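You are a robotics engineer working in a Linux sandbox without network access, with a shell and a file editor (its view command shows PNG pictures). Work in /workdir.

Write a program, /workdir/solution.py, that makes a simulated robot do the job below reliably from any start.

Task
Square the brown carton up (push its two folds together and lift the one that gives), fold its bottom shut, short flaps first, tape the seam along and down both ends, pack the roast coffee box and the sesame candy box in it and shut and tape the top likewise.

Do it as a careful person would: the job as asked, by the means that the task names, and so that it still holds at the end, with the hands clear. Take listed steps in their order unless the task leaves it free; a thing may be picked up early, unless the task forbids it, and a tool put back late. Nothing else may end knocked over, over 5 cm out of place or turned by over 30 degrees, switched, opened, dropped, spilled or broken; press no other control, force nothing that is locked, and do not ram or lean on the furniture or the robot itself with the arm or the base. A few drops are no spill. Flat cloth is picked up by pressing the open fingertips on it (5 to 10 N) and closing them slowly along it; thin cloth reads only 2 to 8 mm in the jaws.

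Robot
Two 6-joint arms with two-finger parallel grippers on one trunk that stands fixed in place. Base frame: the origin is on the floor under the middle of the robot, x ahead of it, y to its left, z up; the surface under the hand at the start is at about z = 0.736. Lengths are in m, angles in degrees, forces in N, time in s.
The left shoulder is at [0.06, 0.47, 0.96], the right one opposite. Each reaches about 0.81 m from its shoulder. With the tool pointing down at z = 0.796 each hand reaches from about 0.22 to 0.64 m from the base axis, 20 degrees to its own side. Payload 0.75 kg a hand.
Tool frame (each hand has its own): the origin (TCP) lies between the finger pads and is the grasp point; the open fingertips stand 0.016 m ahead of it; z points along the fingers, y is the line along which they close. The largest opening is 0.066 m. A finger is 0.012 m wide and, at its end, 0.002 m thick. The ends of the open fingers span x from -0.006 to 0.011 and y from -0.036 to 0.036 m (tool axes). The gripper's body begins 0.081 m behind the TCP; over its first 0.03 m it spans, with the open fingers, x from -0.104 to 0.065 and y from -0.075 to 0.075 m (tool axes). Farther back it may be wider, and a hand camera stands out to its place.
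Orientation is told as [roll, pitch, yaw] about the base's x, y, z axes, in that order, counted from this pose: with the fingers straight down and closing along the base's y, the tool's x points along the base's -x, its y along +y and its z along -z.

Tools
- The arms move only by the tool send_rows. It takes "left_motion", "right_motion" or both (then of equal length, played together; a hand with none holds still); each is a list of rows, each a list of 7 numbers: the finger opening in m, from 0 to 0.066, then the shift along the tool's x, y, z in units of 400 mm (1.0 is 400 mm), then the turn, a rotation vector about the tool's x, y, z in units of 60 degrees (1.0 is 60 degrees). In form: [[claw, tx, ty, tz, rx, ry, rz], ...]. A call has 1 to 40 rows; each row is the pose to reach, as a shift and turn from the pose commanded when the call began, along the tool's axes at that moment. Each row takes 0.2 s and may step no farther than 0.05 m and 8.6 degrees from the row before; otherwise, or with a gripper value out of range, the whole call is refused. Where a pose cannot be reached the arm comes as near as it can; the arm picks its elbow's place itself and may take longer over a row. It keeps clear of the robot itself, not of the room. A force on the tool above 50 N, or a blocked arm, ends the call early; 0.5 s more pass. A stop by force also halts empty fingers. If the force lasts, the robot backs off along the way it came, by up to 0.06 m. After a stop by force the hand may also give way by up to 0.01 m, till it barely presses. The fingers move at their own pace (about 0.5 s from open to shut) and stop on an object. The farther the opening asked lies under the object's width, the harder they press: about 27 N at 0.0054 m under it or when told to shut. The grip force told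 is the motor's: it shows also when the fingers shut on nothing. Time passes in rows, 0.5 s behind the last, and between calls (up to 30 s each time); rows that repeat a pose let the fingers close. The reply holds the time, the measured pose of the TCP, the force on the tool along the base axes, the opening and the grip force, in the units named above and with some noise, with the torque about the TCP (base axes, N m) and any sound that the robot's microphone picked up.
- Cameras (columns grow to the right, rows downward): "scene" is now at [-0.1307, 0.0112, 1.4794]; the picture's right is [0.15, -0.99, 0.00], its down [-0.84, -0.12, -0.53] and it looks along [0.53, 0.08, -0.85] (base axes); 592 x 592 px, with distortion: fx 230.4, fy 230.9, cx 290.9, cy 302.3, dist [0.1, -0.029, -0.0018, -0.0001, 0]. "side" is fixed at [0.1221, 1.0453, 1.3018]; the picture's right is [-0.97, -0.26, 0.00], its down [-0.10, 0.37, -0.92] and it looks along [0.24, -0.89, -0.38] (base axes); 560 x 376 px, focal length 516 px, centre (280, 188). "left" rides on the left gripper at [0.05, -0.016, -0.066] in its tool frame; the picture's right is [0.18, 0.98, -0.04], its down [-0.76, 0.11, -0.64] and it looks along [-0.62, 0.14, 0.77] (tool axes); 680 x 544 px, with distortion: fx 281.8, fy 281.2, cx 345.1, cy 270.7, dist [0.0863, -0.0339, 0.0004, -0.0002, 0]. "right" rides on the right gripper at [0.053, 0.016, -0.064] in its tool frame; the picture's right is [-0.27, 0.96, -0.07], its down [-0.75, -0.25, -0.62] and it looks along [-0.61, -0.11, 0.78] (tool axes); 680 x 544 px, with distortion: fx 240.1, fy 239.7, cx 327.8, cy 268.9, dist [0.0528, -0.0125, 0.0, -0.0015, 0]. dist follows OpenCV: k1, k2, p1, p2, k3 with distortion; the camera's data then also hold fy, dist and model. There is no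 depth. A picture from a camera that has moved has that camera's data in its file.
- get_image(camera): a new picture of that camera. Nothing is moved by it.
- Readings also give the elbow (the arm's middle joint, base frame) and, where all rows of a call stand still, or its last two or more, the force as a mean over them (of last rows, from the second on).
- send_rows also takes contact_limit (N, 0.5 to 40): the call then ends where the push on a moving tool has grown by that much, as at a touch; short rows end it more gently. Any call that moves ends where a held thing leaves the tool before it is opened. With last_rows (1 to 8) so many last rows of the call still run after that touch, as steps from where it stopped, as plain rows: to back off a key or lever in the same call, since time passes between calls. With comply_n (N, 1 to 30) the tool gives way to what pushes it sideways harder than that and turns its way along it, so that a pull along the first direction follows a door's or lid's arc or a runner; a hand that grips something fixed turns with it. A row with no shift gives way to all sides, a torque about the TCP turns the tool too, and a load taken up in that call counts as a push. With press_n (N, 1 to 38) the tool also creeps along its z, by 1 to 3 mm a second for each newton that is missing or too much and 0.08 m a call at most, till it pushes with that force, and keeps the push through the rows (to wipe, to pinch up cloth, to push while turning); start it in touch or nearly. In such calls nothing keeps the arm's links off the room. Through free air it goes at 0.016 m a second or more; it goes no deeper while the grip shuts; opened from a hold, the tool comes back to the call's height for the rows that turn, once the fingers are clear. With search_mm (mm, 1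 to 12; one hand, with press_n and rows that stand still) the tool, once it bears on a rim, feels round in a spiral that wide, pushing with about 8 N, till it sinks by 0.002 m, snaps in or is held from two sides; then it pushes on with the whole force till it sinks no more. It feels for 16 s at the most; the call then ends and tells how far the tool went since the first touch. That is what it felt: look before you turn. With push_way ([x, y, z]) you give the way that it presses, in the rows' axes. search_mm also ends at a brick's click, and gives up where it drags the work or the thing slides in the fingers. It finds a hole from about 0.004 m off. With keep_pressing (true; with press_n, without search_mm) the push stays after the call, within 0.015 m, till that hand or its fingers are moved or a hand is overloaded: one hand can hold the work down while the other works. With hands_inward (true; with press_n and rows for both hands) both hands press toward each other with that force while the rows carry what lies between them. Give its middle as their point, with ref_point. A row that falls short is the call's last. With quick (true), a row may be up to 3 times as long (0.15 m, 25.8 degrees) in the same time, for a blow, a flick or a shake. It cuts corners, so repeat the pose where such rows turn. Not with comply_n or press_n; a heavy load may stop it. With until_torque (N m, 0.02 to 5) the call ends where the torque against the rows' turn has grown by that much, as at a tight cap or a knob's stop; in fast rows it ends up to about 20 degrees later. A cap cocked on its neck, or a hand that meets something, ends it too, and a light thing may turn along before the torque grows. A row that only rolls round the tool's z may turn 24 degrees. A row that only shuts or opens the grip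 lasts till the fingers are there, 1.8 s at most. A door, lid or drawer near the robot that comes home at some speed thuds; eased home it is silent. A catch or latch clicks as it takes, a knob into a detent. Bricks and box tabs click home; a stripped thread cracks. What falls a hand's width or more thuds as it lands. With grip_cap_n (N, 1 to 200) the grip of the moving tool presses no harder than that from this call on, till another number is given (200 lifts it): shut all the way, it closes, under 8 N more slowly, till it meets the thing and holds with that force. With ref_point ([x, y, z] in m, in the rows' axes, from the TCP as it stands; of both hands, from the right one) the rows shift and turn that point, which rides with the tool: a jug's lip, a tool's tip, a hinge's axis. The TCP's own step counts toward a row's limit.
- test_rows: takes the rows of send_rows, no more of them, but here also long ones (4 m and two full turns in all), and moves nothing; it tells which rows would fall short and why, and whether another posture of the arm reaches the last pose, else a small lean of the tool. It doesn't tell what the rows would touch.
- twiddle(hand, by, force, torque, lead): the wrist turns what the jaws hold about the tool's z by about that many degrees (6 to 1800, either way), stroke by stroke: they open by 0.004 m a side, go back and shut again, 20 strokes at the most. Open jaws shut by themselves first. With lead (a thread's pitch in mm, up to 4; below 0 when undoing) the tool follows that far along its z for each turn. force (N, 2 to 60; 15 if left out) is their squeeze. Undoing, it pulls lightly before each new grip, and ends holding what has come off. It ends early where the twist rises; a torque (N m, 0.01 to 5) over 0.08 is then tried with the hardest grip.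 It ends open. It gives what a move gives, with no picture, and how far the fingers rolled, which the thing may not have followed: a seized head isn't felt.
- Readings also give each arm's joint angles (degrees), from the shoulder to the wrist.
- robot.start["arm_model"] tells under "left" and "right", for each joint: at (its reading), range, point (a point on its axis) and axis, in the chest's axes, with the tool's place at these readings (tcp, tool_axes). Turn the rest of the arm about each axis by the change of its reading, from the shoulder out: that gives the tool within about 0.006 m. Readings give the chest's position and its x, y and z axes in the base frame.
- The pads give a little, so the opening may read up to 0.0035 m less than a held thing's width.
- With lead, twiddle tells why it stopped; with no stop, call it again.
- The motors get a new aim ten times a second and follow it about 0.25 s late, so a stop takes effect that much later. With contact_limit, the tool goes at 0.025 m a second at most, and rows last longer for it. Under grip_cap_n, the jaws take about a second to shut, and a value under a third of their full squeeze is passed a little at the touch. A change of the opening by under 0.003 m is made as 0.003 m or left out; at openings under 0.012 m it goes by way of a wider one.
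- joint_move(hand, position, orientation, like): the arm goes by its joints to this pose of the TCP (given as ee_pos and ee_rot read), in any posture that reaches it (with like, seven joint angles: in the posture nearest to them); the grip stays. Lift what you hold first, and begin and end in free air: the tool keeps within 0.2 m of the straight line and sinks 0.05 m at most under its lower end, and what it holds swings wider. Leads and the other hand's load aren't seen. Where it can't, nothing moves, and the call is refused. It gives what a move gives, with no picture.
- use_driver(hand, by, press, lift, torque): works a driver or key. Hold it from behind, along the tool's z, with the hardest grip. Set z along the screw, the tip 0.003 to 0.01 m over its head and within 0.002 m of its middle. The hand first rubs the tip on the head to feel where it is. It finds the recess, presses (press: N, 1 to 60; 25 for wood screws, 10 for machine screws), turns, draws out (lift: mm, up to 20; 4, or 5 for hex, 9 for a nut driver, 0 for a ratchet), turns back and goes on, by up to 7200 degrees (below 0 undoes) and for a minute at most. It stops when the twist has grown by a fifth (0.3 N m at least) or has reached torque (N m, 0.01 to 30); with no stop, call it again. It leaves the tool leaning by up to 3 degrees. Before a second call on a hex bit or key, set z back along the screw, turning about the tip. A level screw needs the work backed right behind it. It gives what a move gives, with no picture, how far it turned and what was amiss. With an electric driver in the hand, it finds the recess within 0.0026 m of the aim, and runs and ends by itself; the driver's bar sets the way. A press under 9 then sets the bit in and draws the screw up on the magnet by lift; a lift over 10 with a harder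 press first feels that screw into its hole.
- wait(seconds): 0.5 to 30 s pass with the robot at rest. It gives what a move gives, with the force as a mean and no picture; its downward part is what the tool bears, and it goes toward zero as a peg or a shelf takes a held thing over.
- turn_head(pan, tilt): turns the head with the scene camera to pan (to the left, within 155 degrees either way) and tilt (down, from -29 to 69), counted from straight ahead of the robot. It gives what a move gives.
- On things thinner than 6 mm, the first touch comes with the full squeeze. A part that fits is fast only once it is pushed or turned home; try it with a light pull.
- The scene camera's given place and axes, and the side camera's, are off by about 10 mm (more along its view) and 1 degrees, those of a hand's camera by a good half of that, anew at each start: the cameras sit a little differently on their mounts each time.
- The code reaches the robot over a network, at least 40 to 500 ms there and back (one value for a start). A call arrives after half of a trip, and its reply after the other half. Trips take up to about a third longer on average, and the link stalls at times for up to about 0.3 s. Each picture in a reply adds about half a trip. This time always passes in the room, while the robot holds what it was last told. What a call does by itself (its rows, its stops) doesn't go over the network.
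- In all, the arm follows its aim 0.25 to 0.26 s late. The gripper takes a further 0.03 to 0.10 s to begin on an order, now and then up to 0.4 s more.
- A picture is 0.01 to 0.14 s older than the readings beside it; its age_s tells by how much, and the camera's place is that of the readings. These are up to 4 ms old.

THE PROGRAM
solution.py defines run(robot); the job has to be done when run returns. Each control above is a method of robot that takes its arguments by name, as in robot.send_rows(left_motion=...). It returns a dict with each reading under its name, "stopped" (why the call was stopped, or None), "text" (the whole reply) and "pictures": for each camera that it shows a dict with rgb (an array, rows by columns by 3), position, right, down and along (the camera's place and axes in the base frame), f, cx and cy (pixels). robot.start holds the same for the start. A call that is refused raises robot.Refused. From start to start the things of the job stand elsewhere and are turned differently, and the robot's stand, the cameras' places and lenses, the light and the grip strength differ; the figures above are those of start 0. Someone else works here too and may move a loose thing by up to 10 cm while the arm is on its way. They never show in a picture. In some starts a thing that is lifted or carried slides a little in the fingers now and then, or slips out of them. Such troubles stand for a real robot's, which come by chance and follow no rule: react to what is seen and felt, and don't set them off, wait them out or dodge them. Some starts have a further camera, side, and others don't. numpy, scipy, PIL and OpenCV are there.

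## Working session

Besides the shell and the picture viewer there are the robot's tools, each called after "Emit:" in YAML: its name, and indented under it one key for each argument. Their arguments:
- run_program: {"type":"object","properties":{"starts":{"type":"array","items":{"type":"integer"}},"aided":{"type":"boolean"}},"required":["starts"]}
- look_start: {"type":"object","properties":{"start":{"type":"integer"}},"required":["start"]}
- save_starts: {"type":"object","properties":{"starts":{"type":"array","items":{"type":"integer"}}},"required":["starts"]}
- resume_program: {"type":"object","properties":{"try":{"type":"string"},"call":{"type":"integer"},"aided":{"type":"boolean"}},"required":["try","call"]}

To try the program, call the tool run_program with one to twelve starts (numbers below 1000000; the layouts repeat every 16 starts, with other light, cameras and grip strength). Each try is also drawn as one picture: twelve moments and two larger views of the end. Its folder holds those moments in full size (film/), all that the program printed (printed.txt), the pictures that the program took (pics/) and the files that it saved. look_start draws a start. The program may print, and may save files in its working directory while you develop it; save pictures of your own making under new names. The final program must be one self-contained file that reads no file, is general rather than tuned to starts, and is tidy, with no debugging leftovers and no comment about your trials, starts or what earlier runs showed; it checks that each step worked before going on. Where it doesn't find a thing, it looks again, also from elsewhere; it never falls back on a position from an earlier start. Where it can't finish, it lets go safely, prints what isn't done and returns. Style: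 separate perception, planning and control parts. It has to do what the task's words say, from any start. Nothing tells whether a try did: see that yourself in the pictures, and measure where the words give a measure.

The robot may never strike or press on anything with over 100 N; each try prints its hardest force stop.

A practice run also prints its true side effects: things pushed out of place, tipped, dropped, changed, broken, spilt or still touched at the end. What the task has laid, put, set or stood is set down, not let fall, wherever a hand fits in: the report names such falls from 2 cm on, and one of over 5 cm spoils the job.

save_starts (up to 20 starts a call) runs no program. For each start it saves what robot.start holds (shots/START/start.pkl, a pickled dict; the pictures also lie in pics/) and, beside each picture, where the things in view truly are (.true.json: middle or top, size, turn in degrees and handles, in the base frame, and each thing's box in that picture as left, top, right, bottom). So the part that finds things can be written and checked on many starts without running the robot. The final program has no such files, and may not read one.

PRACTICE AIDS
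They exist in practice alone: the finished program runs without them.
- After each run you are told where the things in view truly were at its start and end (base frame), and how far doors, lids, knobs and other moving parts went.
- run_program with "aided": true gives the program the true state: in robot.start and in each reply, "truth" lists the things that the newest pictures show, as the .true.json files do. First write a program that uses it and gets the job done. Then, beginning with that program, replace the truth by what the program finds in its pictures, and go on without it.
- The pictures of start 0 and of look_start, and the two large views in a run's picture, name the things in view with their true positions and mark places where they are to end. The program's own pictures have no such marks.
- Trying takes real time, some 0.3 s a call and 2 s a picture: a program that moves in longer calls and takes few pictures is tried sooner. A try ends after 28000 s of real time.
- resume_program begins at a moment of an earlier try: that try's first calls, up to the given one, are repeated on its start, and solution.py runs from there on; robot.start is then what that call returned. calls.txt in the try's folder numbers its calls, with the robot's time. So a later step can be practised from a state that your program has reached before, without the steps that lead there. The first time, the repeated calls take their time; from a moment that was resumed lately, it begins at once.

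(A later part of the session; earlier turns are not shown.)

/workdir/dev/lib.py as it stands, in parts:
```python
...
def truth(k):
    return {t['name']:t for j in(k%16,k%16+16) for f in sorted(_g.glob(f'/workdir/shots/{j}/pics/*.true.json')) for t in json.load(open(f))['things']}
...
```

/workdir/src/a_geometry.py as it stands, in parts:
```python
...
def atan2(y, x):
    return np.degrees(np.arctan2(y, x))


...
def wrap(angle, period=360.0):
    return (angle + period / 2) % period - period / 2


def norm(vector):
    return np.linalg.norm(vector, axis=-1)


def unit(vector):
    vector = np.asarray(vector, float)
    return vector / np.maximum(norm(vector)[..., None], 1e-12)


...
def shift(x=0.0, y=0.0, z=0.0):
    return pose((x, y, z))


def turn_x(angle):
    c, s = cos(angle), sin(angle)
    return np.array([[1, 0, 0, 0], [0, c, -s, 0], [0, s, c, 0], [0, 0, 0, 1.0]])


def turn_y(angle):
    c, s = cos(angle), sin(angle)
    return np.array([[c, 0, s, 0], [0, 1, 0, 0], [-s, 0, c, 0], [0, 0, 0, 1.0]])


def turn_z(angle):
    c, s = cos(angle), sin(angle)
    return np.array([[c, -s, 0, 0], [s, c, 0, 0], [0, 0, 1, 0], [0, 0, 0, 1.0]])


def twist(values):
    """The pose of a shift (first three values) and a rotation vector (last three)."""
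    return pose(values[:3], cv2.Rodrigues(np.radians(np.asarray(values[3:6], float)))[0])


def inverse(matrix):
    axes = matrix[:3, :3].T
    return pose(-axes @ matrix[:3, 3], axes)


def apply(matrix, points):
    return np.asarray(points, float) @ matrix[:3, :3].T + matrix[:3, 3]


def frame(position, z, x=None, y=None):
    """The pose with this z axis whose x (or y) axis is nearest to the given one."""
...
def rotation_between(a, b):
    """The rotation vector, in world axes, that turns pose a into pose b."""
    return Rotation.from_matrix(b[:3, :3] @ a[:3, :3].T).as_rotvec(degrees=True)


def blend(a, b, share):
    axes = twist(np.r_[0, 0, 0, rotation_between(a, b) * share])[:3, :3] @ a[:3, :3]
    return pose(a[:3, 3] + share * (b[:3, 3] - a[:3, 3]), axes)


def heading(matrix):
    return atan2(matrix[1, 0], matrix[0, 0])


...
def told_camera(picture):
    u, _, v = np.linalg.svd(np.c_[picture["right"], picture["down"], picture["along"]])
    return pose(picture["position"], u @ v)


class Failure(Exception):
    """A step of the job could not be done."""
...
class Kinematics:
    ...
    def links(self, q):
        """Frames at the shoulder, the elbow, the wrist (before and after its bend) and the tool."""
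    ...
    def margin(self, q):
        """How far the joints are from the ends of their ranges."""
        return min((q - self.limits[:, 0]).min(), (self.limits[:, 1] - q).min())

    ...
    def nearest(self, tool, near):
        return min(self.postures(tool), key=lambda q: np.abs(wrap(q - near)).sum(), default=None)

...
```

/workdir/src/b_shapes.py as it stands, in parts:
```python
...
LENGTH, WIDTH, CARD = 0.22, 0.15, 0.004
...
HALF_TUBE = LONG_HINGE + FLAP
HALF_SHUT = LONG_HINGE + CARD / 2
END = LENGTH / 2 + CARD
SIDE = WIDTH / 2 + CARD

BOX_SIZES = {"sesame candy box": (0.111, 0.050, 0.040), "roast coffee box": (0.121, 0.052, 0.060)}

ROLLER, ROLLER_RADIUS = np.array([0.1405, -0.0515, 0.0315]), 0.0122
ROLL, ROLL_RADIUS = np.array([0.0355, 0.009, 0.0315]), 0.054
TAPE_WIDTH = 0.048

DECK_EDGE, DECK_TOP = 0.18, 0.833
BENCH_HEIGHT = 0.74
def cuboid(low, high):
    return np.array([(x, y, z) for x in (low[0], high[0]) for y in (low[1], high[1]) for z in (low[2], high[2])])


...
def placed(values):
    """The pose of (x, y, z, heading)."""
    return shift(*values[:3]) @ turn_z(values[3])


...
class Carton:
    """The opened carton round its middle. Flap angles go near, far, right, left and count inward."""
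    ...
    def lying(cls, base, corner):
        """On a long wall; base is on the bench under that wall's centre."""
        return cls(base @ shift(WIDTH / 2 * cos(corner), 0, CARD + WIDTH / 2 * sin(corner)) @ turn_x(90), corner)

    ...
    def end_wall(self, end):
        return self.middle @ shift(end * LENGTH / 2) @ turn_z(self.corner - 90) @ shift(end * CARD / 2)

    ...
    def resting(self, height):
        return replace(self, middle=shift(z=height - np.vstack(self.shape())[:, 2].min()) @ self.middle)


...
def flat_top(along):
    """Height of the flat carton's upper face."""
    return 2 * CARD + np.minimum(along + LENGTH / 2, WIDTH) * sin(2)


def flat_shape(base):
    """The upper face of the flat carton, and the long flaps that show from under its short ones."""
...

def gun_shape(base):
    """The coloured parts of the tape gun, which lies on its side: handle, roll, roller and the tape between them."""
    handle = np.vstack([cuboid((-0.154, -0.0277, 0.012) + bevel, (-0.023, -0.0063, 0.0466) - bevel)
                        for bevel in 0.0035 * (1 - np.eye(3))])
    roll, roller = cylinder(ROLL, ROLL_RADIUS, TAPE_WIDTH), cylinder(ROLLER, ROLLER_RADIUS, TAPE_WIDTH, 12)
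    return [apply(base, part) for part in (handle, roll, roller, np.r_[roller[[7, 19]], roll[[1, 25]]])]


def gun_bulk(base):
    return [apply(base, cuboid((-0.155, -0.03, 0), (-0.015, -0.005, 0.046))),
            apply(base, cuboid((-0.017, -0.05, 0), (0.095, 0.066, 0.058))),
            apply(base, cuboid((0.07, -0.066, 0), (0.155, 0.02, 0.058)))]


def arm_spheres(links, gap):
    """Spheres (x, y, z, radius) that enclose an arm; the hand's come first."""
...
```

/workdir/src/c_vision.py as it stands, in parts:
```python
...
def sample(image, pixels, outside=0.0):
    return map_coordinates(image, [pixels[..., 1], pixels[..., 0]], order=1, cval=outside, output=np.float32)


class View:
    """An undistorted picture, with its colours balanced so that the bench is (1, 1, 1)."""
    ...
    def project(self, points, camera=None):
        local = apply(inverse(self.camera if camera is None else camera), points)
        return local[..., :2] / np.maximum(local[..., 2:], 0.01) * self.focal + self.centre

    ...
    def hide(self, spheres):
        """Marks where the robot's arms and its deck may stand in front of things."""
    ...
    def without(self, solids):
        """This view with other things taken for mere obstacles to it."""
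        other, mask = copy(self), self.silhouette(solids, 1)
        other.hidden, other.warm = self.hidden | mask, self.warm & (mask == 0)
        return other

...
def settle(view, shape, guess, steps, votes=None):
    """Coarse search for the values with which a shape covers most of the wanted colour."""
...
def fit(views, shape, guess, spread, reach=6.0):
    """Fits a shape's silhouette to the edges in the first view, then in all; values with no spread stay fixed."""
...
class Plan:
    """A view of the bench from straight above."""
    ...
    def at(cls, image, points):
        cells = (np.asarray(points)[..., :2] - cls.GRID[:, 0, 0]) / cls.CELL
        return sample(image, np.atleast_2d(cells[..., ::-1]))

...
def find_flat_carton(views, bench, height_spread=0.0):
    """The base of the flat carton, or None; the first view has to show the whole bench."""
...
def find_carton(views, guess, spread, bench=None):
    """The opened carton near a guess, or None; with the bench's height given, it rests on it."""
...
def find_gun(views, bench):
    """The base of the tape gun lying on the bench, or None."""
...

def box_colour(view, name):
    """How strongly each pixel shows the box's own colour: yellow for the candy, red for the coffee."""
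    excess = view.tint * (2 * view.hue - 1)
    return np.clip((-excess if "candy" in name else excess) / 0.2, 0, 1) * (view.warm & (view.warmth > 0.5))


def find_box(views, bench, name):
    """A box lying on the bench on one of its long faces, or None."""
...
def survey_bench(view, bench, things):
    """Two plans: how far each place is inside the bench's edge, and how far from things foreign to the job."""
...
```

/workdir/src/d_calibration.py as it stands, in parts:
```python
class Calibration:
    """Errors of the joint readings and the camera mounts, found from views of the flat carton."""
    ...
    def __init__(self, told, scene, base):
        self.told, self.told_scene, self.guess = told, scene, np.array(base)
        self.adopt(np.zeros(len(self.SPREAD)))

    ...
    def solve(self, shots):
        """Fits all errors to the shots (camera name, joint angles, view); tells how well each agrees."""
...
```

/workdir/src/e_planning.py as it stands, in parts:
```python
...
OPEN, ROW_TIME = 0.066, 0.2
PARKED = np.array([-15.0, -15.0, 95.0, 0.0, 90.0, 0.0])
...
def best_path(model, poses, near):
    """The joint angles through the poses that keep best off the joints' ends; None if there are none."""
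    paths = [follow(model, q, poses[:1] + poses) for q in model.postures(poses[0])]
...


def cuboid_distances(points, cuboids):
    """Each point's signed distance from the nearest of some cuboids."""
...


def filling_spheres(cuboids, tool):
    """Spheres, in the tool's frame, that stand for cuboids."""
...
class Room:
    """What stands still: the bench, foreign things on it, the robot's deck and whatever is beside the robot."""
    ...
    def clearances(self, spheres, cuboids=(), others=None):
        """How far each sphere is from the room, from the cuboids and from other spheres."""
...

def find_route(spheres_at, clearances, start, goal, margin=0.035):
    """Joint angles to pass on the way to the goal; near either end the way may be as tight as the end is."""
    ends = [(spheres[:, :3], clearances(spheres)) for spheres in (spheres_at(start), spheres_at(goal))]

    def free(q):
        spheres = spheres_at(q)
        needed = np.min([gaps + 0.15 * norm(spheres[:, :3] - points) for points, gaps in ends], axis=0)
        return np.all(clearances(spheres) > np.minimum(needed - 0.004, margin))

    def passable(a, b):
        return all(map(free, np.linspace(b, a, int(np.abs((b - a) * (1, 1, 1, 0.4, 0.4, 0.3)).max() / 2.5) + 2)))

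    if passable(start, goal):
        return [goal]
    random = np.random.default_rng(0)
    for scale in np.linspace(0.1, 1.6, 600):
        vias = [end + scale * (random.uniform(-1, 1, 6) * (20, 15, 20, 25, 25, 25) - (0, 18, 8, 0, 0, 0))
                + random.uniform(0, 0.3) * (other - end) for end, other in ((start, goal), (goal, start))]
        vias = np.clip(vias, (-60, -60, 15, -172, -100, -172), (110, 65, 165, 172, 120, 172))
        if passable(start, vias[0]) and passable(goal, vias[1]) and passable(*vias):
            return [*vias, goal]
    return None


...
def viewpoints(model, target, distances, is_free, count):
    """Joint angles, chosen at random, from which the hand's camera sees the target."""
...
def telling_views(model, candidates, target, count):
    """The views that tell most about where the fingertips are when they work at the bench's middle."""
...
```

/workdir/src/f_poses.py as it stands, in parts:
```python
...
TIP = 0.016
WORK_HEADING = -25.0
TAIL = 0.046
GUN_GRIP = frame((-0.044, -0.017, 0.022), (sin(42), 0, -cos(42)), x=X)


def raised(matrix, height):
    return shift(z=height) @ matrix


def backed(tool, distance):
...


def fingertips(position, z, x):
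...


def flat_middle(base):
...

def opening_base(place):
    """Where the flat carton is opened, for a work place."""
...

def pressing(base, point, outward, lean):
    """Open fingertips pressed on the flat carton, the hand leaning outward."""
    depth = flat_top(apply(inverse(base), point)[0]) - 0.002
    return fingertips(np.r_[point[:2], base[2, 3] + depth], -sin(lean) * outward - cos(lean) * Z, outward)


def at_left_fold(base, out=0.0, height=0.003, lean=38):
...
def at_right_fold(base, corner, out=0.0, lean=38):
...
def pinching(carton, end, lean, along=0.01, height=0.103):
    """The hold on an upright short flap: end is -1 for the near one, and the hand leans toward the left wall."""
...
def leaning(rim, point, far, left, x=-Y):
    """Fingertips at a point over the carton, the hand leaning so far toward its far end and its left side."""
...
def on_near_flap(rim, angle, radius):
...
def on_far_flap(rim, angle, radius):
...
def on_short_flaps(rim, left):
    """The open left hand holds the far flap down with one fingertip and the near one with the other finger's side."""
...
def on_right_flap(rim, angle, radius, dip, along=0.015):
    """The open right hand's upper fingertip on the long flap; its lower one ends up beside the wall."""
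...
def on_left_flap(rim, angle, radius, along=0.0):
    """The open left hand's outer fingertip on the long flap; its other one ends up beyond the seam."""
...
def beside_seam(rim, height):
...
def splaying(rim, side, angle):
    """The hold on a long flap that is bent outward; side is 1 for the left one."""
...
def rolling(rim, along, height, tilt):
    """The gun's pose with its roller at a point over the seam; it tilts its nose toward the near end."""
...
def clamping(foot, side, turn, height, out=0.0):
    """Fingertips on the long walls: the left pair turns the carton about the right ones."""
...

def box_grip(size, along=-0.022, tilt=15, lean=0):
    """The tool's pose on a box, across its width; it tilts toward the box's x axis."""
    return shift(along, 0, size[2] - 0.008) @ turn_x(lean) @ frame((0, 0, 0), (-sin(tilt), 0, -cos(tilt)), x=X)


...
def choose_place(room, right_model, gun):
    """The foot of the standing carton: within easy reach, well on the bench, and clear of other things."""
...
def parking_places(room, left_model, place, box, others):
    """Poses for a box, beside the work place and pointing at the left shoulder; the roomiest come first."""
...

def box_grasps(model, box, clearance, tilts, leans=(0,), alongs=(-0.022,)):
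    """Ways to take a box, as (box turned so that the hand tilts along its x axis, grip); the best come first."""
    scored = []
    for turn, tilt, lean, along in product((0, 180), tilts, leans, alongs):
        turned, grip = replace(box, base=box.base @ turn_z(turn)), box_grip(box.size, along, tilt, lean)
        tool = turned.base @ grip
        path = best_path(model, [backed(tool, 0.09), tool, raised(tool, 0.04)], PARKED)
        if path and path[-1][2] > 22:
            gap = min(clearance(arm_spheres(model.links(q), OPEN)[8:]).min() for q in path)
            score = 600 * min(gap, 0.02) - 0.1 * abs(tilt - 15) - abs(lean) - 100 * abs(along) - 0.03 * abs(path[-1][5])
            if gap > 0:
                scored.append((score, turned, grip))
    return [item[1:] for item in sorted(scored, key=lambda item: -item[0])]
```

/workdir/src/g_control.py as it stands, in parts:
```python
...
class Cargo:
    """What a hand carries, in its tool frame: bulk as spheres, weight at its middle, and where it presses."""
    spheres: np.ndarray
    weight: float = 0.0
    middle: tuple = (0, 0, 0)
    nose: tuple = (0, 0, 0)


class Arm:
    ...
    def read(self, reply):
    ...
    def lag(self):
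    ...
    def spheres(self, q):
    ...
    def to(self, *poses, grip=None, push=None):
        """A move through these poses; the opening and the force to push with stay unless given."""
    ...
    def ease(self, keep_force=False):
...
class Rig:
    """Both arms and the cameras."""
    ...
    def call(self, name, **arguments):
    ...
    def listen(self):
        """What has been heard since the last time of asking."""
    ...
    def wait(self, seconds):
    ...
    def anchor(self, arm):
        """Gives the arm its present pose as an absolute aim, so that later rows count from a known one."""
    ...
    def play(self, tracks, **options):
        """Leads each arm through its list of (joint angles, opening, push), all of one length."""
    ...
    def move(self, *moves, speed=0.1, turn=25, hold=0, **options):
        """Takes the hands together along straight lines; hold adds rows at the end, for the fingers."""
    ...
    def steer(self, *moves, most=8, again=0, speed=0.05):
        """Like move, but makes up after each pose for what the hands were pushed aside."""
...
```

```bash
cd /workdir; python3 - <<'E'
s=open('src/f_poses.py').read()
i=s.index('def box_grasps')
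s=s[:i]+'''def relay_places(room, left_model, box, others):
    """Poses for a box, between the arms, at which the left hand can take it."""
    for x, y, turn in product(np.arange(0.32, 0.52, 0.04), np.arange(0.16, -0.05, -0.04), (0, -30, 30, -60, 60, 90)):
        base = placed((x, y, room.bench, turn + atan2(left_model.shoulder[1] - y, left_model.shoulder[0] - x)))
        rim = apply(base, [(along, across, 0.005) for along in (-0.065, 0, 0.065) for across in (-0.03, 0.03)])
        if min(Plan.at(room.inside, rim).min(), Plan.at(room.clear, rim).min(), cuboid_distances(rim, others).min()) > 0.015:
            if box_grasps(left_model, replace(box, base=base), lambda spheres: room.clearances(spheres, others), PACKING_GRIPS):
                yield from (base, base @ turn_z(180))


def box_grasps(model, box, clearances, grips):
    """Ways to take a box, as (merit, the box with its x axis toward the hand's tilt, grip); the best come first."""
    grasps = []
    for turn, (along, tilt, lean) in product((0, 180), grips):
        turned, grip = replace(box, base=box.base @ turn_z(turn)), box_grip(box.size, along, tilt, lean)
        tool = turned.base @ grip
        path = best_path(model, [backed(tool, 0.09), tool, raised(tool, 0.04)], PARKED)
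        if path and min(q[2] for q in path) > 22:
            gap = min(clearances(arm_spheres(model.links(q), OPEN)).min() for q in path)
            merit = 600 * min(gap, 0.012) - 0.1 * abs(tilt - 15) - abs(lean) - 100 * abs(along) - 0.03 * abs(path[-1][5])
            if gap > -0.008:
                grasps.append((merit, turned, grip))
    return sorted(grasps, key=lambda grasp: -grasp[0])
'''
s=s.replace('def box_grip(size, along=-0.022, tilt=15, lean=0):','def box_grip(size, along, tilt, lean):')
s=s.replace('''x=X)


def raised''','''x=X)
PACKING_GRIPS = [(-0.022, 15, 0)]
SHIFTING_GRIPS = list(product((0, -0.025, 0.025), (0, 15, 30, 45, 55), (0, -8, 8)))


def raised''')
s=s.replace('''def pressing(base, point, outward, lean):
    """Open fingertips pressed on the flat carton, the hand leaning outward."""
    depth = flat_top(apply(inverse(base), point)[0]) - 0.002
    return fingertips(np.r_[point[:2], base[2, 3] + depth], -sin(lean) * outward - cos(lean) * Z, outward)''','''def pressing(base, outward, radius):
    """Open fingertips on the flat carton, so far out from its middle; the hand leans outward."""
    point = flat_middle(base)[:3, 3] + radius * outward
    height = flat_top(apply(inverse(base), point)[0]) + 0.001
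    return fingertips(point + height * Z, -sin(19) * outward - cos(19) * Z, outward)''')
open('src/f_poses.py','w').write(s)

s=open('src/c_vision.py').read()
s=s.replace('''def box_colour(''','''def find_held_gun(views, guess):
    """The base of the gun in the hand, where it may have slid and swung between the fingers, or None."""
    def base(change):
        return guess @ shift(*GUN_HOLD) @ twist(change) @ shift(*-GUN_HOLD)

    def shape(change):
        return gun_shape(base(change))

    start = settle(views[0], shape, np.zeros(6), (0.004, 0, 0, 0, 5, 0))
    result = fit(views, shape, start, (0.006, 0.002, 0.004, 1, 6, 1.5), 4)
    return base(result.values) if result.good else None


def taped_share(view, points):
    """The share of these points, as far as they show the carton, at which it bears tape."""
    pixels = view.project(points)
    warmth = sample(view.warmth, pixels)[sample(view.warm.astype(np.uint8), pixels) > 0.9]
    return (warmth > 1.0).mean() if len(warmth) else 0.0


def box_colour(''')
open('src/c_vision.py','w').write(s)
s=open('src/b_shapes.py').read()
s=s.replace('TAPE_WIDTH = 0.048\n','TAPE_WIDTH = 0.048\nGUN_HOLD, GUN_MIDDLE, GUN_WEIGHT = np.array([-0.044, -0.017, 0.022]), np.array([0.005, 0, 0.027]), 4.1\n')
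s=s.replace('''def gun_shape(''','''def flat_bulk(base):
    return [apply(base, cuboid((-LENGTH / 2, -HALF_TUBE, 0), (LENGTH / 2 + WIDTH, HALF_TUBE, 0.014)))]


def gun_shape(''')
open('src/b_shapes.py','w').write(s)
s=open('src/f_poses.py').read()
s=s.replace('frame((-0.044, -0.017, 0.022),','frame(GUN_HOLD,')
open('src/f_poses.py','w').write(s)
s=open('src/g_control.py').read()
s=s.replace('''    """What a hand carries, in its tool frame: bulk as spheres, weight at its middle, and where it presses."""
    spheres: np.ndarray
''','''    """What a hand carries, in its tool frame: its bulk, its upper side, its weight, and where it presses."""

    spheres: np.ndarray
    top: tuple = (0, 0, 0)
''')
s+='''

class Sight:
    """Takes pictures and turns them into views, with the cameras where the calibration puts them."""

    def __init__(self, rig):
        self.rig, self.scene_camera = rig, None
        self.whites = {name: [] for name in ("scene", *HANDS)}

    def shot(self, arm=None):
        name = arm.name if arm else "scene"
        picture = self.rig.picture(name)
        camera, q = told_camera(picture), None
        if arm:
            q = arm.told.nearest(camera @ inverse(arm.told.mount), arm.q)
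            q = arm.q if q is None else q
            camera = arm.model.camera(q)
        elif self.scene_camera is not None:
            camera = self.scene_camera
        whites = self.whites[name]
        view = View(picture, camera, np.median(whites, axis=0) if len(whites) > 2 else None)
        whites.append(view.white)
        view.hide(np.vstack([arm_spheres(each.model.links(each.q), each.gap) for each in self.rig.arms]))
        return name, q, view

    def look(self, *arms):
        """Views from the head and from these hands."""
        self.rig.wait(0.5)
        return [self.shot(arm)[2] for arm in (None, *arms)]
'''
open('src/g_control.py','w').write(s)
s=open('src/d_calibration.py').read()
s=s.replace("self.told, self.told_scene, self.guess = told, scene, np.array(base)","self.told, self.told_scene, self.guess = told, scene, np.r_[base[:3, 3], heading(base)]")
open('src/d_calibration.py','w').write(s)
E
cat > src/h_job.py <<'E'


# ----------------------------------------------------------------------------
# The job
# ----------------------------------------------------------------------------

SHUT = (90, 90, 90, 90)
BOX_SQUEEZE, FULL_SQUEEZE = 11, 200

LYING_SPREAD = (0.02, 0.02, 0, 0, 0, 5, 6, 0, 0, 0, 0)
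HANGING_SPREAD = (0.02, 0.02, 0.01, 10, 10, 10, 10, 0, 0, 0, 0)
STANDING_SPREAD = (0.025, 0.025, 0, 0, 0, 10, 8, 3, 3, 3, 3)
OPEN_SPREAD = (0.025, 0.025, 0, 0, 0, 8, 1.5, 3, 3, 8, 6)
SHUT_SPREAD = (0.025, 0.025, 0, 0, 0, 8, 1.5, 0, 0, 0, 0)


def require(condition, complaint):
    if not condition:
        raise Failure(complaint)


def close_to(a, b, distance, angle):
    return norm((a - b)[:3, 3]) < distance and norm(rotation_between(a, b)) < angle


class Workshop:
    """What is known of the bench and the things on it, and how the arms get about among them."""

    def __init__(self, robot):
        self.rig = Rig(robot)
        self.sight = Sight(self.rig)
        self.left, self.right = self.rig.arms
        self.room = self.place = None
        self.flat = self.carton = self.gun = None
        self.boxes = {}

    def things(self, *but):
        """The bulk of the things that lie on the bench, without the named ones."""
        bulks = {name: box.shape() for name, box in self.boxes.items()}
        if self.gun is not None:
            bulks["gun"] = gun_bulk(self.gun)
        if self.carton or self.flat is not None:
            bulks["carton"] = self.carton.shape() if self.carton else flat_bulk(self.flat)
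        return [solid for name, bulk in bulks.items() if name not in but for solid in bulk]

    def views_of(self, name, *arms):
        return [view.without(self.things(name)) for view in self.sight.look(*arms)]

    def see_flat(self, *arms):
        base = find_flat_carton(self.views_of("carton", *arms), self.room.bench)
        require(base is not None, "the flat carton is not to be seen")
        self.flat, self.carton = base, None
        return base

    def see_carton(self, guess, spread, *arms, resting=True):
        carton = find_carton(self.views_of("carton", *arms), guess, spread, self.room.bench if resting else None)
        require(carton, "the carton does not look as it should")
        self.flat, self.carton = None, carton
        return carton

    def see_box(self, name, *arms):
        box = find_box(self.views_of(name, *arms), self.room.bench, name)
        require(box, f"the {name} is not to be seen")
        self.boxes[name] = box
        return box

    def see_gun(self, *arms):
        base = find_gun(self.views_of("gun", *arms), self.room.bench)
        require(base is not None, "the tape gun is not to be seen")
        self.gun = base
        return base

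    def survey(self, view, bench):
        """Finds the gun, the boxes and the bench's extent in a view in which the flat carton is known."""
        self.boxes, self.gun = {}, find_gun([view.without(flat_shape(self.flat))], bench)
        require(self.gun is not None, "the tape gun is not to be seen")
        for name in 2 * list(BOX_SIZES):
            box = find_box([view.without(self.things(name))], bench, name)
            if box:
                self.boxes[name] = box
        require(len(self.boxes) == len(BOX_SIZES), "a box is not to be seen")
        self.room = Room(bench, *survey_bench(view, bench, self.things()))

    def swing(self, arm, goal, grip=None):
        """Takes an arm to these joint angles, round whatever is in the way and never turning its load over."""
        arm.ease()
        other = self.rig.other(arm)
        cuboids, others = self.things(), other.spheres(other.q)
        route = find_route(arm.spheres, lambda spheres: self.room.clearances(spheres, cuboids, others),
                           lambda q: arm.model.tool(q)[2, :3] @ arm.cargo.top > -0.2, arm.aim_q, goal)
        require(route, f"the {arm.name} arm finds no way")
        self.rig.swing(arm, route, grip)

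    def travel(self, arm, *poses, grip=None):
        """Takes a hand to the first pose, in a posture from which it can go on through the others."""
        path = best_path(arm.model, list(poses), arm.aim_q)
        require(path, f"the {arm.name} hand cannot reach {poses[-1][:3, 3].round(2)}")
        self.swing(arm, path[0], grip)

    def park(self, *arms):
        for arm in arms:
            self.swing(arm, PARKED)


class Job(Workshop):
    """The steps of the job. Each one looks first, and checks what it has done."""

    def __init__(self, robot):
        super().__init__(robot)
        self.gun_home = self.gun_grip = self.held_box = None

    # Getting ready

    def calibrate(self):
        self.rig.call("turn_head", pan=0, tilt=55)
        for arm in self.rig.arms:
            self.rig.anchor(arm)
        self.rig.play({arm: [(PARKED, OPEN, np.zeros(3))] for arm in self.rig.arms})
        shots = [self.sight.shot()]
        scene = shots[0][2]
        self.flat = before = find_flat_carton([scene], BENCH_HEIGHT, 0.015)
        require(before is not None, "the flat carton is not to be seen")
        self.survey(scene, before[2, 3])
        target, cuboids = flat_middle(before)[:3, 3], self.things()
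        for arm in self.rig.arms:
            candidates = viewpoints(arm.model, target, (0.22, 0.38),
                                    lambda q: self.room.clearances(arm.spheres(q), cuboids).min() > 0.06, 90)
            for q in telling_views(arm.model, candidates, target, 8):
                self.swing(arm, q)
                self.rig.wait(0.5)
                shots.append(self.sight.shot(arm))
            self.park(arm)
        require(close_to(before, self.see_flat(), 0.003, 1), "the carton was moved while it was measured")
        calibration = Calibration({arm.name: arm.told for arm in self.rig.arms}, scene.camera, before)
        require(np.percentile(calibration.solve(shots), 25) > 0.5, "the cameras do not agree")
        self.sight.scene_camera, self.flat = calibration.scene, placed(calibration.base)
        for arm in self.rig.arms:
            arm.model = calibration.arms[arm.name]

    def make_room(self):
        """Chooses the work place, and sets the boxes down beside it ready for packing."""
        self.survey(self.sight.look()[0], self.flat[2, 3])
        self.place = choose_place(self.room, self.right.model, self.gun)
        waiting = list(BOX_SIZES)
        while waiting:
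            waiting.sort(key=lambda name: -max((grasp[0] for grasp in self.grasps(self.left, name, SHIFTING_GRIPS)), default=-99))
            self.attempt(self.set_aside, waiting.pop(0))

    # Boxes

    def grasps(self, arm, name, grips):
        cuboids = self.things(name)
        return box_grasps(arm.model, self.boxes[name], lambda spheres: self.room.clearances(spheres, cuboids), grips)

    def take_box(self, arm, name, grips):
        for _ in range(3):
            grasps = self.grasps(arm, name, grips)
            require(grasps, f"the {arm.name} hand cannot take the {name}")
            _, expected, grip = grasps[0]
            self.travel(arm, backed(expected.base @ grip, 0.1), expected.base @ grip, grip=OPEN)
            box = self.see_box(name, arm)
            box = replace(box, base=box.base @ turn_z(180 * (box.base[:3, 0] @ expected.base[:3, 0] < 0)))
            if close_to(box.base, expected.base, 0.015, 12):
                break
        else:
            raise Failure(f"the {name} does not stay in its place")
        grip = raised(grip, box.size[2] - expected.size[2])
        tool = box.base @ grip
        self.rig.steer(arm.to(backed(tool, 0.04), tool), most=2, speed=0.08)
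        self.rig.move(arm.to(grip=0), hold=5, grip_cap_n=BOX_SQUEEZE)
        require(abs(arm.gap + 0.002 - box.size[1]) < 0.007, f"the fingers missed the {name}")
        self.held_box = self.boxes.pop(name), grip
        arm.cargo = Cargo(filling_spheres(box.shape(), tool), tool[2, :3], 5000 * box.size.prod())
        self.rig.move(arm.to(raised(tool, 0.04)), speed=0.06)

    def release_box(self, arm):
        self.held_box, arm.cargo = None, arm.NOTHING
        self.rig.move(arm.to())
        self.rig.move(arm.to(grip=min(OPEN, arm.gap + 0.014)), hold=2)
        self.rig.move(arm.to(), grip_cap_n=FULL_SQUEEZE)

    def put_box(self, arm, places):
        box, grip = self.held_box
        base = next((base for base in places
                     if best_path(arm.model, [raised(base @ grip, 0.04), base @ grip, backed(base @ grip, 0.08)], PARKED)), None)
        require(base is not None, f"there is no room for the {box.name}")
        self.travel(arm, raised(base @ grip, 0.04), base @ grip)
        self.rig.steer(arm.to(raised(base @ grip, 0.012), raised(base @ grip, -0.001)), most=3)
        self.release_box(arm)
        self.boxes[box.name] = replace(box, base=base)
        self.rig.move(arm.to(backed(arm.aim, 0.08), grip=OPEN))

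    def set_aside(self, name):
        box = self.see_box(name)
        if not self.grasps(self.left, name, SHIFTING_GRIPS):
            self.park(self.left)
            self.take_box(self.right, name, SHIFTING_GRIPS)
            self.put_box(self.right, relay_places(self.room, self.left.model, box, self.things()))
            self.park(self.right)
        self.take_box(self.left, name, SHIFTING_GRIPS)
        self.put_box(self.left, parking_places(self.room, self.left.model, self.place, box, self.things()))

    # Squaring the carton up

    def drag(self, holds, start, end):
        """Slides the flat carton under fingertips; holds gives each arm's pose on it."""
        for arm, tool in holds.items():
            self.travel(arm, raised(tool, 0.05), tool, end @ inverse(start) @ tool, grip=OPEN)
        if close_to(self.see_flat(), start, 0.01, 3):
            self.rig.move(*(arm.to(tool) for arm, tool in holds.items()), speed=0.06)
            self.rig.move(*(arm.to(push=-3 * Z) for arm in holds))
            middles = [blend(flat_middle(start), flat_middle(end), share) for share in (0.3, 0.65, 1)]
            self.rig.steer(*(arm.to(*(middle @ inverse(flat_middle(start)) @ tool for middle in middles))
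                             for arm, tool in holds.items()), most=2, speed=0.07)
            for arm in holds:
                arm.ease()
            self.rig.move(*(arm.to(raised(arm.aim, 0.06), push=0) for arm in holds))

    def lay_out(self):
        """Brings the flat carton to where both hands reach its folds."""
        goal = opening_base(self.place)
        for _ in range(8):
            base = self.see_flat()
            way, turn = (flat_middle(goal) - flat_middle(base))[:3, 3], wrap(heading(goal) - heading(base))
            if norm(way) < 0.012 and abs(turn) < 4:
                return
            if norm(way) > 0.06:
                arm = min(self.rig.arms, key=lambda arm: norm(arm.model.shoulder - flat_middle(base)[:3, 3]))
                self.park(self.rig.other(arm))
                homeward = unit((arm.model.shoulder - flat_middle(goal)[:3, 3]) * (1, 1, 0))
                self.drag({arm: pressing(base, homeward, 0)}, base, shift(*way) @ base)
            else:
                turn /= np.ceil(abs(turn) / 50 + 1e-6)
                outward = turn_z(-turn / 2)[:3, 1]
                self.drag({self.right: pressing(base, -outward, 0.11), self.left: pressing(base, outward, 0.11)},
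                          base, shift(*way) @ flat_middle(base) @ turn_z(turn) @ shift(-WIDTH / 2))
        raise Failure("the flat carton does not follow the fingers")

    def open_up(self):
        """Pushes the two folds together and lifts the right one, which gives; the right hand stays on it."""
        rig, left, right = self.rig, self.left, self.right
        self.lay_out()
        base = self.flat
        self.travel(left, at_left_fold(base, 0.02, 0.06), at_left_fold(base), grip=OPEN)
        self.travel(right, raised(at_right_fold(base, 2, 0.02), 0.055), at_right_fold(base, 2),
                    at_right_fold(base, 88, lean=45), grip=OPEN)
        require(close_to(self.see_flat(left, right), base, 0.015, 4), "the flat carton was moved")
        base, along = self.flat, self.flat[:3, 0]
        rig.move(left.to(grip=0), right.to(grip=0))
        rig.steer(left.to(at_left_fold(base, 0.018, 0.006), at_left_fold(base, 0.008)),
                  right.to(at_right_fold(base, 2, 0.014), at_right_fold(base, 2, 0.007)), most=1.5)
        rig.move(left.to(at_left_fold(base)), right.to(at_right_fold(base, 2)), speed=0.03)
        rig.move(left.to(push=5 * along), right.to(push=-5 * along))
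        rig.move(right.to(raised(right.aim, 0.02)), speed=0.03)

        def span():
            return norm(apply(left.pose, TIP * Z) - apply(right.pose, TIP * Z))

        flat_span = span()
        for force in (11, 14, 17):
            rig.move(left.to(push=force * along), right.to(push=-force * along))
        for force in (12, 20, 25):
            rig.move(left.to(push=force * along), right.to(at_right_fold(base, 30), push=-force * along), speed=0.04)
            if span() < flat_span - 0.007:
                break
        require(0.007 < flat_span - span() < 0.05, "the carton did not give")
        rig.move(left.to(at_left_fold(base, 0, 0.004, 44), push=6 * along),
                 right.to(at_right_fold(base, 40), push=-6 * along), speed=0.04)
        rig.move(left.to(push=along), right.to(*(at_right_fold(base, corner, lean=45) for corner in (50, 60, 70, 80, 88)),
                                               push=-along), speed=0.06)
        rig.move(right.to(push=-6 * Z))
        rig.move(left.to(at_left_fold(base, 0.03, 0.01, 44), at_left_fold(base, 0.08, 0.1, 55), push=0))
        require(self.see_carton(Carton.lying(base, 88), LYING_SPREAD).corner > 75, "the carton fell flat again")

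    def stand_up(self):
        """Takes the lying carton by a short bottom flap and stands it on its top flaps."""
        rig, left, right, carton = self.rig, self.left, self.right, self.carton
        hold = pinching(carton, -1, 38, 0.018, 0.107)
        goal = Carton(raised(self.place, HALF_TUBE) @ turn_z(-10), 55)
        first, last = carton.end_wall(-1), goal.end_wall(-1)

        def tool(share, lift):
            middle = first[:3, 3] + share * (last - first)[:3, 3]
            middle[2] = self.room.bench + lift + SIDE * cos(90 * share) + HALF_TUBE * sin(90 * share)
            turn = heading(first) + share * wrap(heading(last) - heading(first))
            return shift(*middle) @ turn_z(turn) @ turn_x(90 - 90 * share) @ inverse(first) @ hold

        way = [tool(share, 0.03) for share in (0.05, 0.25, 0.5, 0.75, 1)]
        self.travel(left, backed(hold, 0.055), hold, *way, grip=0.045)
        rig.steer(left.to(backed(hold, 0.04), hold), most=2, speed=0.08)
        self.pinch(left)
        rig.move(right.to(push=0))
        outward = carton.middle[:3, 0]
        rig.move(right.to(shift(*0.04 * outward + 0.01 * Z) @ right.aim, shift(*0.13 * outward + 0.1 * Z) @ right.aim), speed=0.08)
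        self.park(right)
        rig.move(left.to(*way), speed=0.08)
        guess = Carton(raised(last, 0.03) @ inverse(Carton(np.eye(4), 66).end_wall(-1)), 66)
        hanging = self.see_carton(guess, HANGING_SPREAD, resting=False)
        goal = replace(goal, corner=hanging.corner)
        down = goal.middle @ inverse(hanging.middle) @ left.pose
        rig.move(left.to(raised(down, 0.02)), speed=0.06)
        rig.move(left.to(down), speed=0.03)
        rig.move(left.to(grip=0.035), hold=2)
        rig.move(left.to(raised(down, 0.06)))
        self.see_carton(goal, STANDING_SPREAD)

    def pinch(self, *arms):
        for arm in arms:
            arm.ease()
        self.rig.move(*(arm.to(grip=0) for arm in arms), hold=2)
        require(all(PINCHED[0] < arm.gap < PINCHED[1] for arm in arms), "the fingers missed a flap")

    def take_flaps(self, spread, holds):
        """Pinches upright flaps from above; holds gives, for each arm, its pose as a function of the carton."""
        for _ in range(3):
            expected = self.carton
            for arm, hold in holds.items():
                self.travel(arm, raised(hold(expected), 0.07), hold(expected), grip=0.045)
            carton = self.see_carton(expected, spread, *holds)
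            if close_to(carton.middle, expected.middle, 0.02, 10):
                self.rig.steer(*(arm.to(raised(hold(carton), 0.05), hold(carton)) for arm, hold in holds.items()), most=2, speed=0.08)
                return self.pinch(*holds)
        raise Failure("the carton does not stay in its place")

    def square_up(self):
        """Bends the corners past square until they no longer spring back; the left hand keeps its hold."""
        rig, left, right = self.rig, self.left, self.right
        holds = {left: lambda carton: pinching(carton, -1, 6), right: lambda carton: pinching(carton, 1, -25)}

        def carry(*stages):
            cartons = [Carton(raised(self.place, HALF_TUBE + lift) @ turn_z(turn), corner) for turn, corner, lift in stages]
            rig.move(*(arm.to(*map(hold, cartons)) for arm, hold in holds.items()), speed=0.08)
            return cartons[-1]

        for corner in (148, 160, 168):
            self.take_flaps(STANDING_SPREAD, holds)
            carry((-35, 100, 0.004), (-60, 125, 0.004), (-70, corner, 0.004))
            rig.wait(15)
            goal = carry((-60, 125, 0.004), (-35, 100, 0.004), (0, 90, 0.004), (0, 90, 0))
            rig.move(left.to(grip=0.04), right.to(grip=0.04), hold=2)
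            rig.move(left.to(raised(left.aim, 0.07)), right.to(raised(right.aim, 0.07)))
            if abs(self.see_carton(goal, STANDING_SPREAD).corner - 90) < 5:
                return
        raise Failure("the carton does not stay square")

    # Folding

    def fold_short_flaps(self):
        rig, left, right = self.rig, self.left, self.right
        self.take_flaps(OPEN_SPREAD, {left: lambda carton: pinching(carton, -1, 12, 0.01, 0.087)})
        rig.move(left.to(push=-10 * Z))
        rim = self.carton.rim
        if self.carton.upper[2] < -20:
            way = [on_right_flap(rim, *stage) for stage in
                   ((-68, 0.11, 12), (-58, 0.068, 10), (-35, 0.065, 8), (-15, 0.065, 6), (0, 0.065, 8), (9, 0.065, 15))]
            self.travel(right, *way, grip=OPEN)
            rig.move(right.to(*way[1:3]), speed=0.07)
            rig.steer(left.to(), right.to(*way[3:]), most=5)
            left.ease()
            right.ease()
            rig.move(right.to(on_right_flap(rim, -35, 0.085, 12)))
            self.carton = replace(self.carton, upper=(0, 0, -9, self.carton.upper[3]))
        self.travel(right, raised(on_far_flap(rim, -22, 0.06), 0.05), on_far_flap(rim, -12, 0.055),
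                    on_far_flap(rim, 99, 0.044), grip=0.05)
        rig.move(right.to(on_far_flap(rim, -12, 0.055)))
        rig.steer(right.to(*(on_far_flap(rim, angle, 0.055 - angle / 9000) for angle in (10, 30, 50, 70, 86, 99))), again=1)
        right.ease(keep_force=True)
        rig.move(left.to(push=0))
        rig.move(left.to(grip=0.02), hold=1)
        rig.move(left.to(on_near_flap(rim, -10, 0.055), grip=OPEN), speed=0.05)
        rig.steer(left.to(*(on_near_flap(rim, angle, 0.055 - angle / 12000) for angle in (10, 30, 50, 70, 90, 100))), right.to())
        rig.steer(left.to(on_near_flap(rim, 98, 0.075), on_short_flaps(rim, 10)), right.to(), speed=0.04, again=1)
        right.ease()
        rig.move(right.to(raised(right.aim, 0.05), leaning(rim, (0.14, -0.04, 0.11), 15, -45), push=0), speed=0.08)
        rig.move(left.to(on_short_flaps(rim, 16)),
                 right.to(raised(on_right_flap(rim, -50, 0.1, 35, 0.08), 0.08), on_right_flap(rim, -40, 0.085, 12), grip=OPEN), turn=35)
        self.see_carton(replace(self.carton, upper=(96, 96, *self.carton.upper[2:])), OPEN_SPREAD)

    def fold_long_flaps(self):
        """Ends with the open left hand astride the seam, holding both long flaps down."""
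        rig, left, right, rim = self.rig, self.left, self.right, self.carton.rim

        def fold_right(*stages, push=0):
            rig.steer(left.to(on_short_flaps(rim, 16)), right.to(*(on_right_flap(rim, *stage) for stage in stages), push=push), most=7)

        fold_right((-15, 0.068, 6), (0, 0.067, 8), (12, 0.065, 19), (25, 0.063, 32), (38, 0.061, 42), (50, 0.058, 48))
        require(norm(right.lag) < 0.015, "the right long flap is jammed")
        fold_right((63, 0.052, 48), (76, 0.046, 46), (90, 0.043, 44), push=-5 * Z)
        left.ease()
        right.ease()
        rig.move(right.to(push=-26 * Z))
        rig.move(right.to(on_right_flap(rim, 90, 0.033, 33), on_right_flap(rim, 90, 0.024, 24)), speed=0.04)
        rig.move(left.to(leaning(rim, (0, 0.02, 0.04), 0, 16), leaning(rim, (-0.02, 0.04, 0.11), -10, 22), grip=0.04), speed=0.08)
        rig.move(left.to(raised(on_left_flap(rim, -25, 0.06), 0.05), on_left_flap(rim, -25, 0.064), grip=OPEN), turn=35)
        rig.steer(left.to(*(on_left_flap(rim, angle, 0.064) for angle in (-2, 8, 18, 30, 45))), most=7)
        require(norm(left.lag) < 0.015, "the left long flap is jammed")
        rig.steer(left.to(on_left_flap(rim, 60, 0.058), on_left_flap(rim, 75, 0.05), on_left_flap(rim, 90, 0.046)), most=9)
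        left.ease()
        rig.move(left.to(push=-14 * Z))
        rig.move(left.to(on_left_flap(rim, 90, 0.046, -0.06)), speed=0.04)
        rig.move(left.to(push=-28 * Z))
        rig.move(right.to(push=0))
        rig.move(right.to(shift(0, -0.1, 0.05) @ right.aim))
        self.see_carton(replace(self.carton, upper=SHUT), SHUT_SPREAD)

    # Taping

    def take_gun(self):
        rig, right = self.rig, self.right
        for _ in range(3):
            expected = self.gun
            self.travel(right, backed(expected @ GUN_GRIP, 0.13), expected @ GUN_GRIP, raised(expected @ GUN_GRIP, 0.06), grip=OPEN)
            if close_to(self.see_gun(right), expected, 0.015, 8):
                break
        else:
            raise Failure("the tape gun does not stay in its place")
        tool = self.gun @ GUN_GRIP
        rig.steer(right.to(backed(tool, 0.06), backed(tool, 0.012), tool, grip=0.05), most=2, speed=0.08)
        rig.move(right.to(grip=0), hold=4)
        require(0.016 < right.gap < 0.028, "the fingers missed the tape gun")
        self.gun_home, self.gun = self.gun, None
        self.hold_gun(GUN_GRIP)
        rig.move(right.to(raised(tool, 0.06)), speed=0.04)
        self.hold_gun(shift(*GUN_HOLD) @ turn_y(-8) @ shift(*-GUN_HOLD) @ GUN_GRIP)

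    def hold_gun(self, grip):
        self.gun_grip = grip
        self.right.cargo = Cargo(filling_spheres(gun_bulk(np.eye(4)), grip), grip[2, :3], GUN_WEIGHT,
                                 apply(inverse(grip), GUN_MIDDLE), apply(inverse(grip), ROLLER))

    def see_held_gun(self):
        views = self.views_of("gun", self.right)
        base = find_held_gun(views, self.right.pose @ inverse(self.gun_grip))
        require(base is not None, "the tape gun does not sit in the hand")
        self.hold_gun(inverse(base) @ self.right.pose)

    def return_gun(self):
        rig, right = self.rig, self.right
        tool = self.gun_home @ self.gun_grip
        self.travel(right, raised(tool, 0.05), tool, backed(tool, 0.1))
        rig.steer(right.to(raised(tool, 0.015), tool), most=3, speed=0.04)
        self.gun, self.gun_grip, right.cargo = self.gun_home, None, right.NOTHING
        rig.move(right.to(), hold=1)
        rig.move(right.to(grip=0.05), hold=2)
        rig.move(right.to(backed(tool, 0.1)))

    def tape(self):
        """Lays one strip up the far end, along the seam and down the near end, and cuts it."""
        rig, left, right, rim = self.rig, self.left, self.right, self.carton.rim
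        far, wall = rim[:3, 0], END + ROLLER_RADIUS

        def tool(along, height, tilt=0):
            return rolling(rim, along, height, tilt) @ self.gun_grip

        def roll(along, height, tilt, push):
            rig.move(right.to(tool(along, height, tilt), push=push), speed=0.035)

        self.travel(right, shift(*-0.13 * rim[:3, 1]) @ tool(0.14, 0.02), tool(0.14, -TAIL), tool(0, 0), tool(-wall, -TAIL, 58))
        self.see_held_gun()
        rig.steer(right.to(shift(*-0.08 * rim[:3, 1]) @ tool(0.145, -0.02), tool(0.14, -TAIL)), most=2, speed=0.08)
        roll(wall, -TAIL, 0, 0)
        roll(wall, -TAIL, 0, -6 * far)
        right.ease()
        rig.listen()
        for height in (-0.035, -0.02, 0):
            roll(wall, height, 0, -6 * far)
        for angle in (25, 50, 75):
            roll(END + ROLLER_RADIUS * cos(angle), 0.002 + ROLLER_RADIUS * sin(angle), 0, -6 * (cos(angle) * far + sin(angle) * Z))
        roll(0.105, ROLLER_RADIUS, 0, -8 * Z)
        roll(0.06, ROLLER_RADIUS, 0, -8 * Z)
        roll(0.02, ROLLER_RADIUS, 5, -12 * Z)
        require("rip" in rig.listen(), "the tape did not take")
        rig.move(left.to(push=0))
        rig.move(left.to(raised(left.aim, 0.03), shift(*0.13 * rim[:3, 1]) @ raised(left.aim, 0.05)))
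        self.travel(left, backed(beside_seam(rim, 0.04), 0.02), beside_seam(rim, 0), grip=0)
        rig.move(left.to(beside_seam(rim, 0.02), beside_seam(rim, 0.003)), speed=0.06)
        rig.move(left.to(push=-25 * Z))
        for along, tilt in ((-0.03, 25), (-0.08, 45), (-0.11, 58)):
            roll(along, ROLLER_RADIUS, tilt, -6 * Z)
        roll(-wall, 0.004, 58, -2 * Z)
        roll(-wall, -0.004, 58, 4 * far)
        for height in (-0.02, -0.035, -TAIL):
            roll(-wall, height, 58, 6 * far)
        rig.listen()
        for tilt in (45, 40, 35, 30):
            roll(-wall, -TAIL, tilt, 4 * far)
            if "snap" in rig.listen():
                break
        else:
            raise Failure("the tape was not cut")
        rig.move(right.to(tool(-0.15, 0.01 - TAIL, tilt), tool(-0.16, 0.04, tilt), push=0), speed=0.05)
        rig.move(left.to(push=0))
        rig.move(left.to(backed(left.aim, 0.1)))

    def seal(self):
        self.fold_short_flaps()
        self.fold_long_flaps()
        self.take_gun()
        self.tape()
        self.return_gun()
        self.check_seal()

    def check_seal(self):
        rim = self.see_carton(self.carton, SHUT_SPREAD).rim
        view = self.views_of("carton")[0]
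        seam = apply(rim, [(along, across, CARD / 2) for along in np.linspace(-0.1, 0.1, 21) for across in (-0.006, 0.006)])
        end = apply(rim, [(-END, 0, -depth) for depth in np.linspace(0.008, 0.03, 6)])
        require(min(taped_share(view, seam), taped_share(view, end)) > 0.8, "the seam is not taped all along")

    # Packing

    def turn_over(self):
        rig, left, right = self.rig, self.left, self.right
        hands = ((left, 1), (right, -1))
        stages = ((0, 0.115), (20, 0.15), (45, 0.162), (90, 0.155), (135, 0.162), (160, 0.15), (180, 0.11))
        foot = raised(self.carton.middle, -HALF_TUBE)
        for arm, side in hands:
            self.travel(arm, clamping(foot, side, 0, 0.12, 0.035), *(clamping(foot, side, *stage) for stage in stages),
                        grip=0.05 * (side > 0))
        require(close_to(raised(self.see_carton(self.carton, SHUT_SPREAD).middle, -HALF_TUBE), foot, 0.015, 6), "the carton was moved")
        foot = raised(self.carton.middle, -HALF_TUBE)
        rig.steer(*(arm.to(clamping(foot, side, 0, 0.092, 0.012)) for arm, side in hands), most=2)
        rig.move(*(arm.to(clamping(foot, side, 0, 0.092)) for arm, side in hands), speed=0.04)
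        rig.move(*(arm.to(push=-10 * side * foot[:3, 1]) for arm, side in hands))
        rig.move(*(arm.to(*(clamping(foot, side, *stage) for stage in stages)) for arm, side in hands), speed=0.08)
        rig.move(*(arm.to(clamping(foot, side, 180, 0.086)) for arm, side in hands), speed=0.03)
        rig.move(left.to(push=0), right.to(push=0))
        rig.move(*(arm.to(clamping(foot, side, 180, 0.09, 0.02), clamping(foot, side, 180, 0.15, 0.04)) for arm, side in hands), speed=0.06)
        self.see_carton(Carton(foot, lower=90), OPEN_SPREAD)

    def splay(self):
        """Bends the long flaps outward so that a hand gets in, and brings the carton back to the work place."""
        rig, left, right = self.rig, self.left, self.right
        self.take_flaps(OPEN_SPREAD, {left: lambda carton: splaying(carton.rim, 1, -carton.upper[3]),
                                      right: lambda carton: splaying(carton.rim, -1, -carton.upper[2])})
        goal = Carton(raised(self.place, HALF_SHUT), upper=(0, 0, -43, -12), lower=90)

        def bend(*angles):
            rig.move(left.to(*(splaying(goal.rim, 1, angle / 3) for angle in angles)),
                     right.to(*(splaying(goal.rim, -1, angle) for angle in angles)), speed=0.08)

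        bend(25, 50, 78)
        rig.wait(8)
        bend(60, 42)
        rig.move(left.to(grip=0.03), right.to(grip=0.03), hold=2)
        rig.move(left.to(backed(left.aim, 0.07)), right.to(backed(right.aim, 0.1)))
        require(self.see_carton(goal, OPEN_SPREAD).upper[2] < -28, "the long flap does not stay aside")

    def pack(self, name, along):
        rig, left = self.rig, self.left
        self.see_box(name)
        if not self.grasps(left, name, PACKING_GRIPS):
            self.set_aside(name)
        self.take_box(left, name, PACKING_GRIPS)
        grip = self.held_box[1]

        def tool(along, height):
            return self.carton.middle @ shift(along, 0, height + 2 * CARD - HALF_SHUT) @ turn_z(90) @ grip

        self.travel(left, tool(0, 0.2), tool(along, 0))
        self.see_carton(self.carton, OPEN_SPREAD)
        rig.steer(left.to(tool(0, 0.18), tool(0, 0.11), tool(0, 0.06), tool(along, 0.05), tool(along, 0)), most=2, speed=0.07)
        require(abs(left.lag[2]) < 0.008, f"the {name} does not go in")
        self.release_box(left)
        rig.move(left.to(tool(along, 0.035), tool(0, 0.05), tool(0, 0.19)), speed=0.08)

    # Keeping order

    def attempt(self, step, *arguments):
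        step(*arguments)

    def steps(self):
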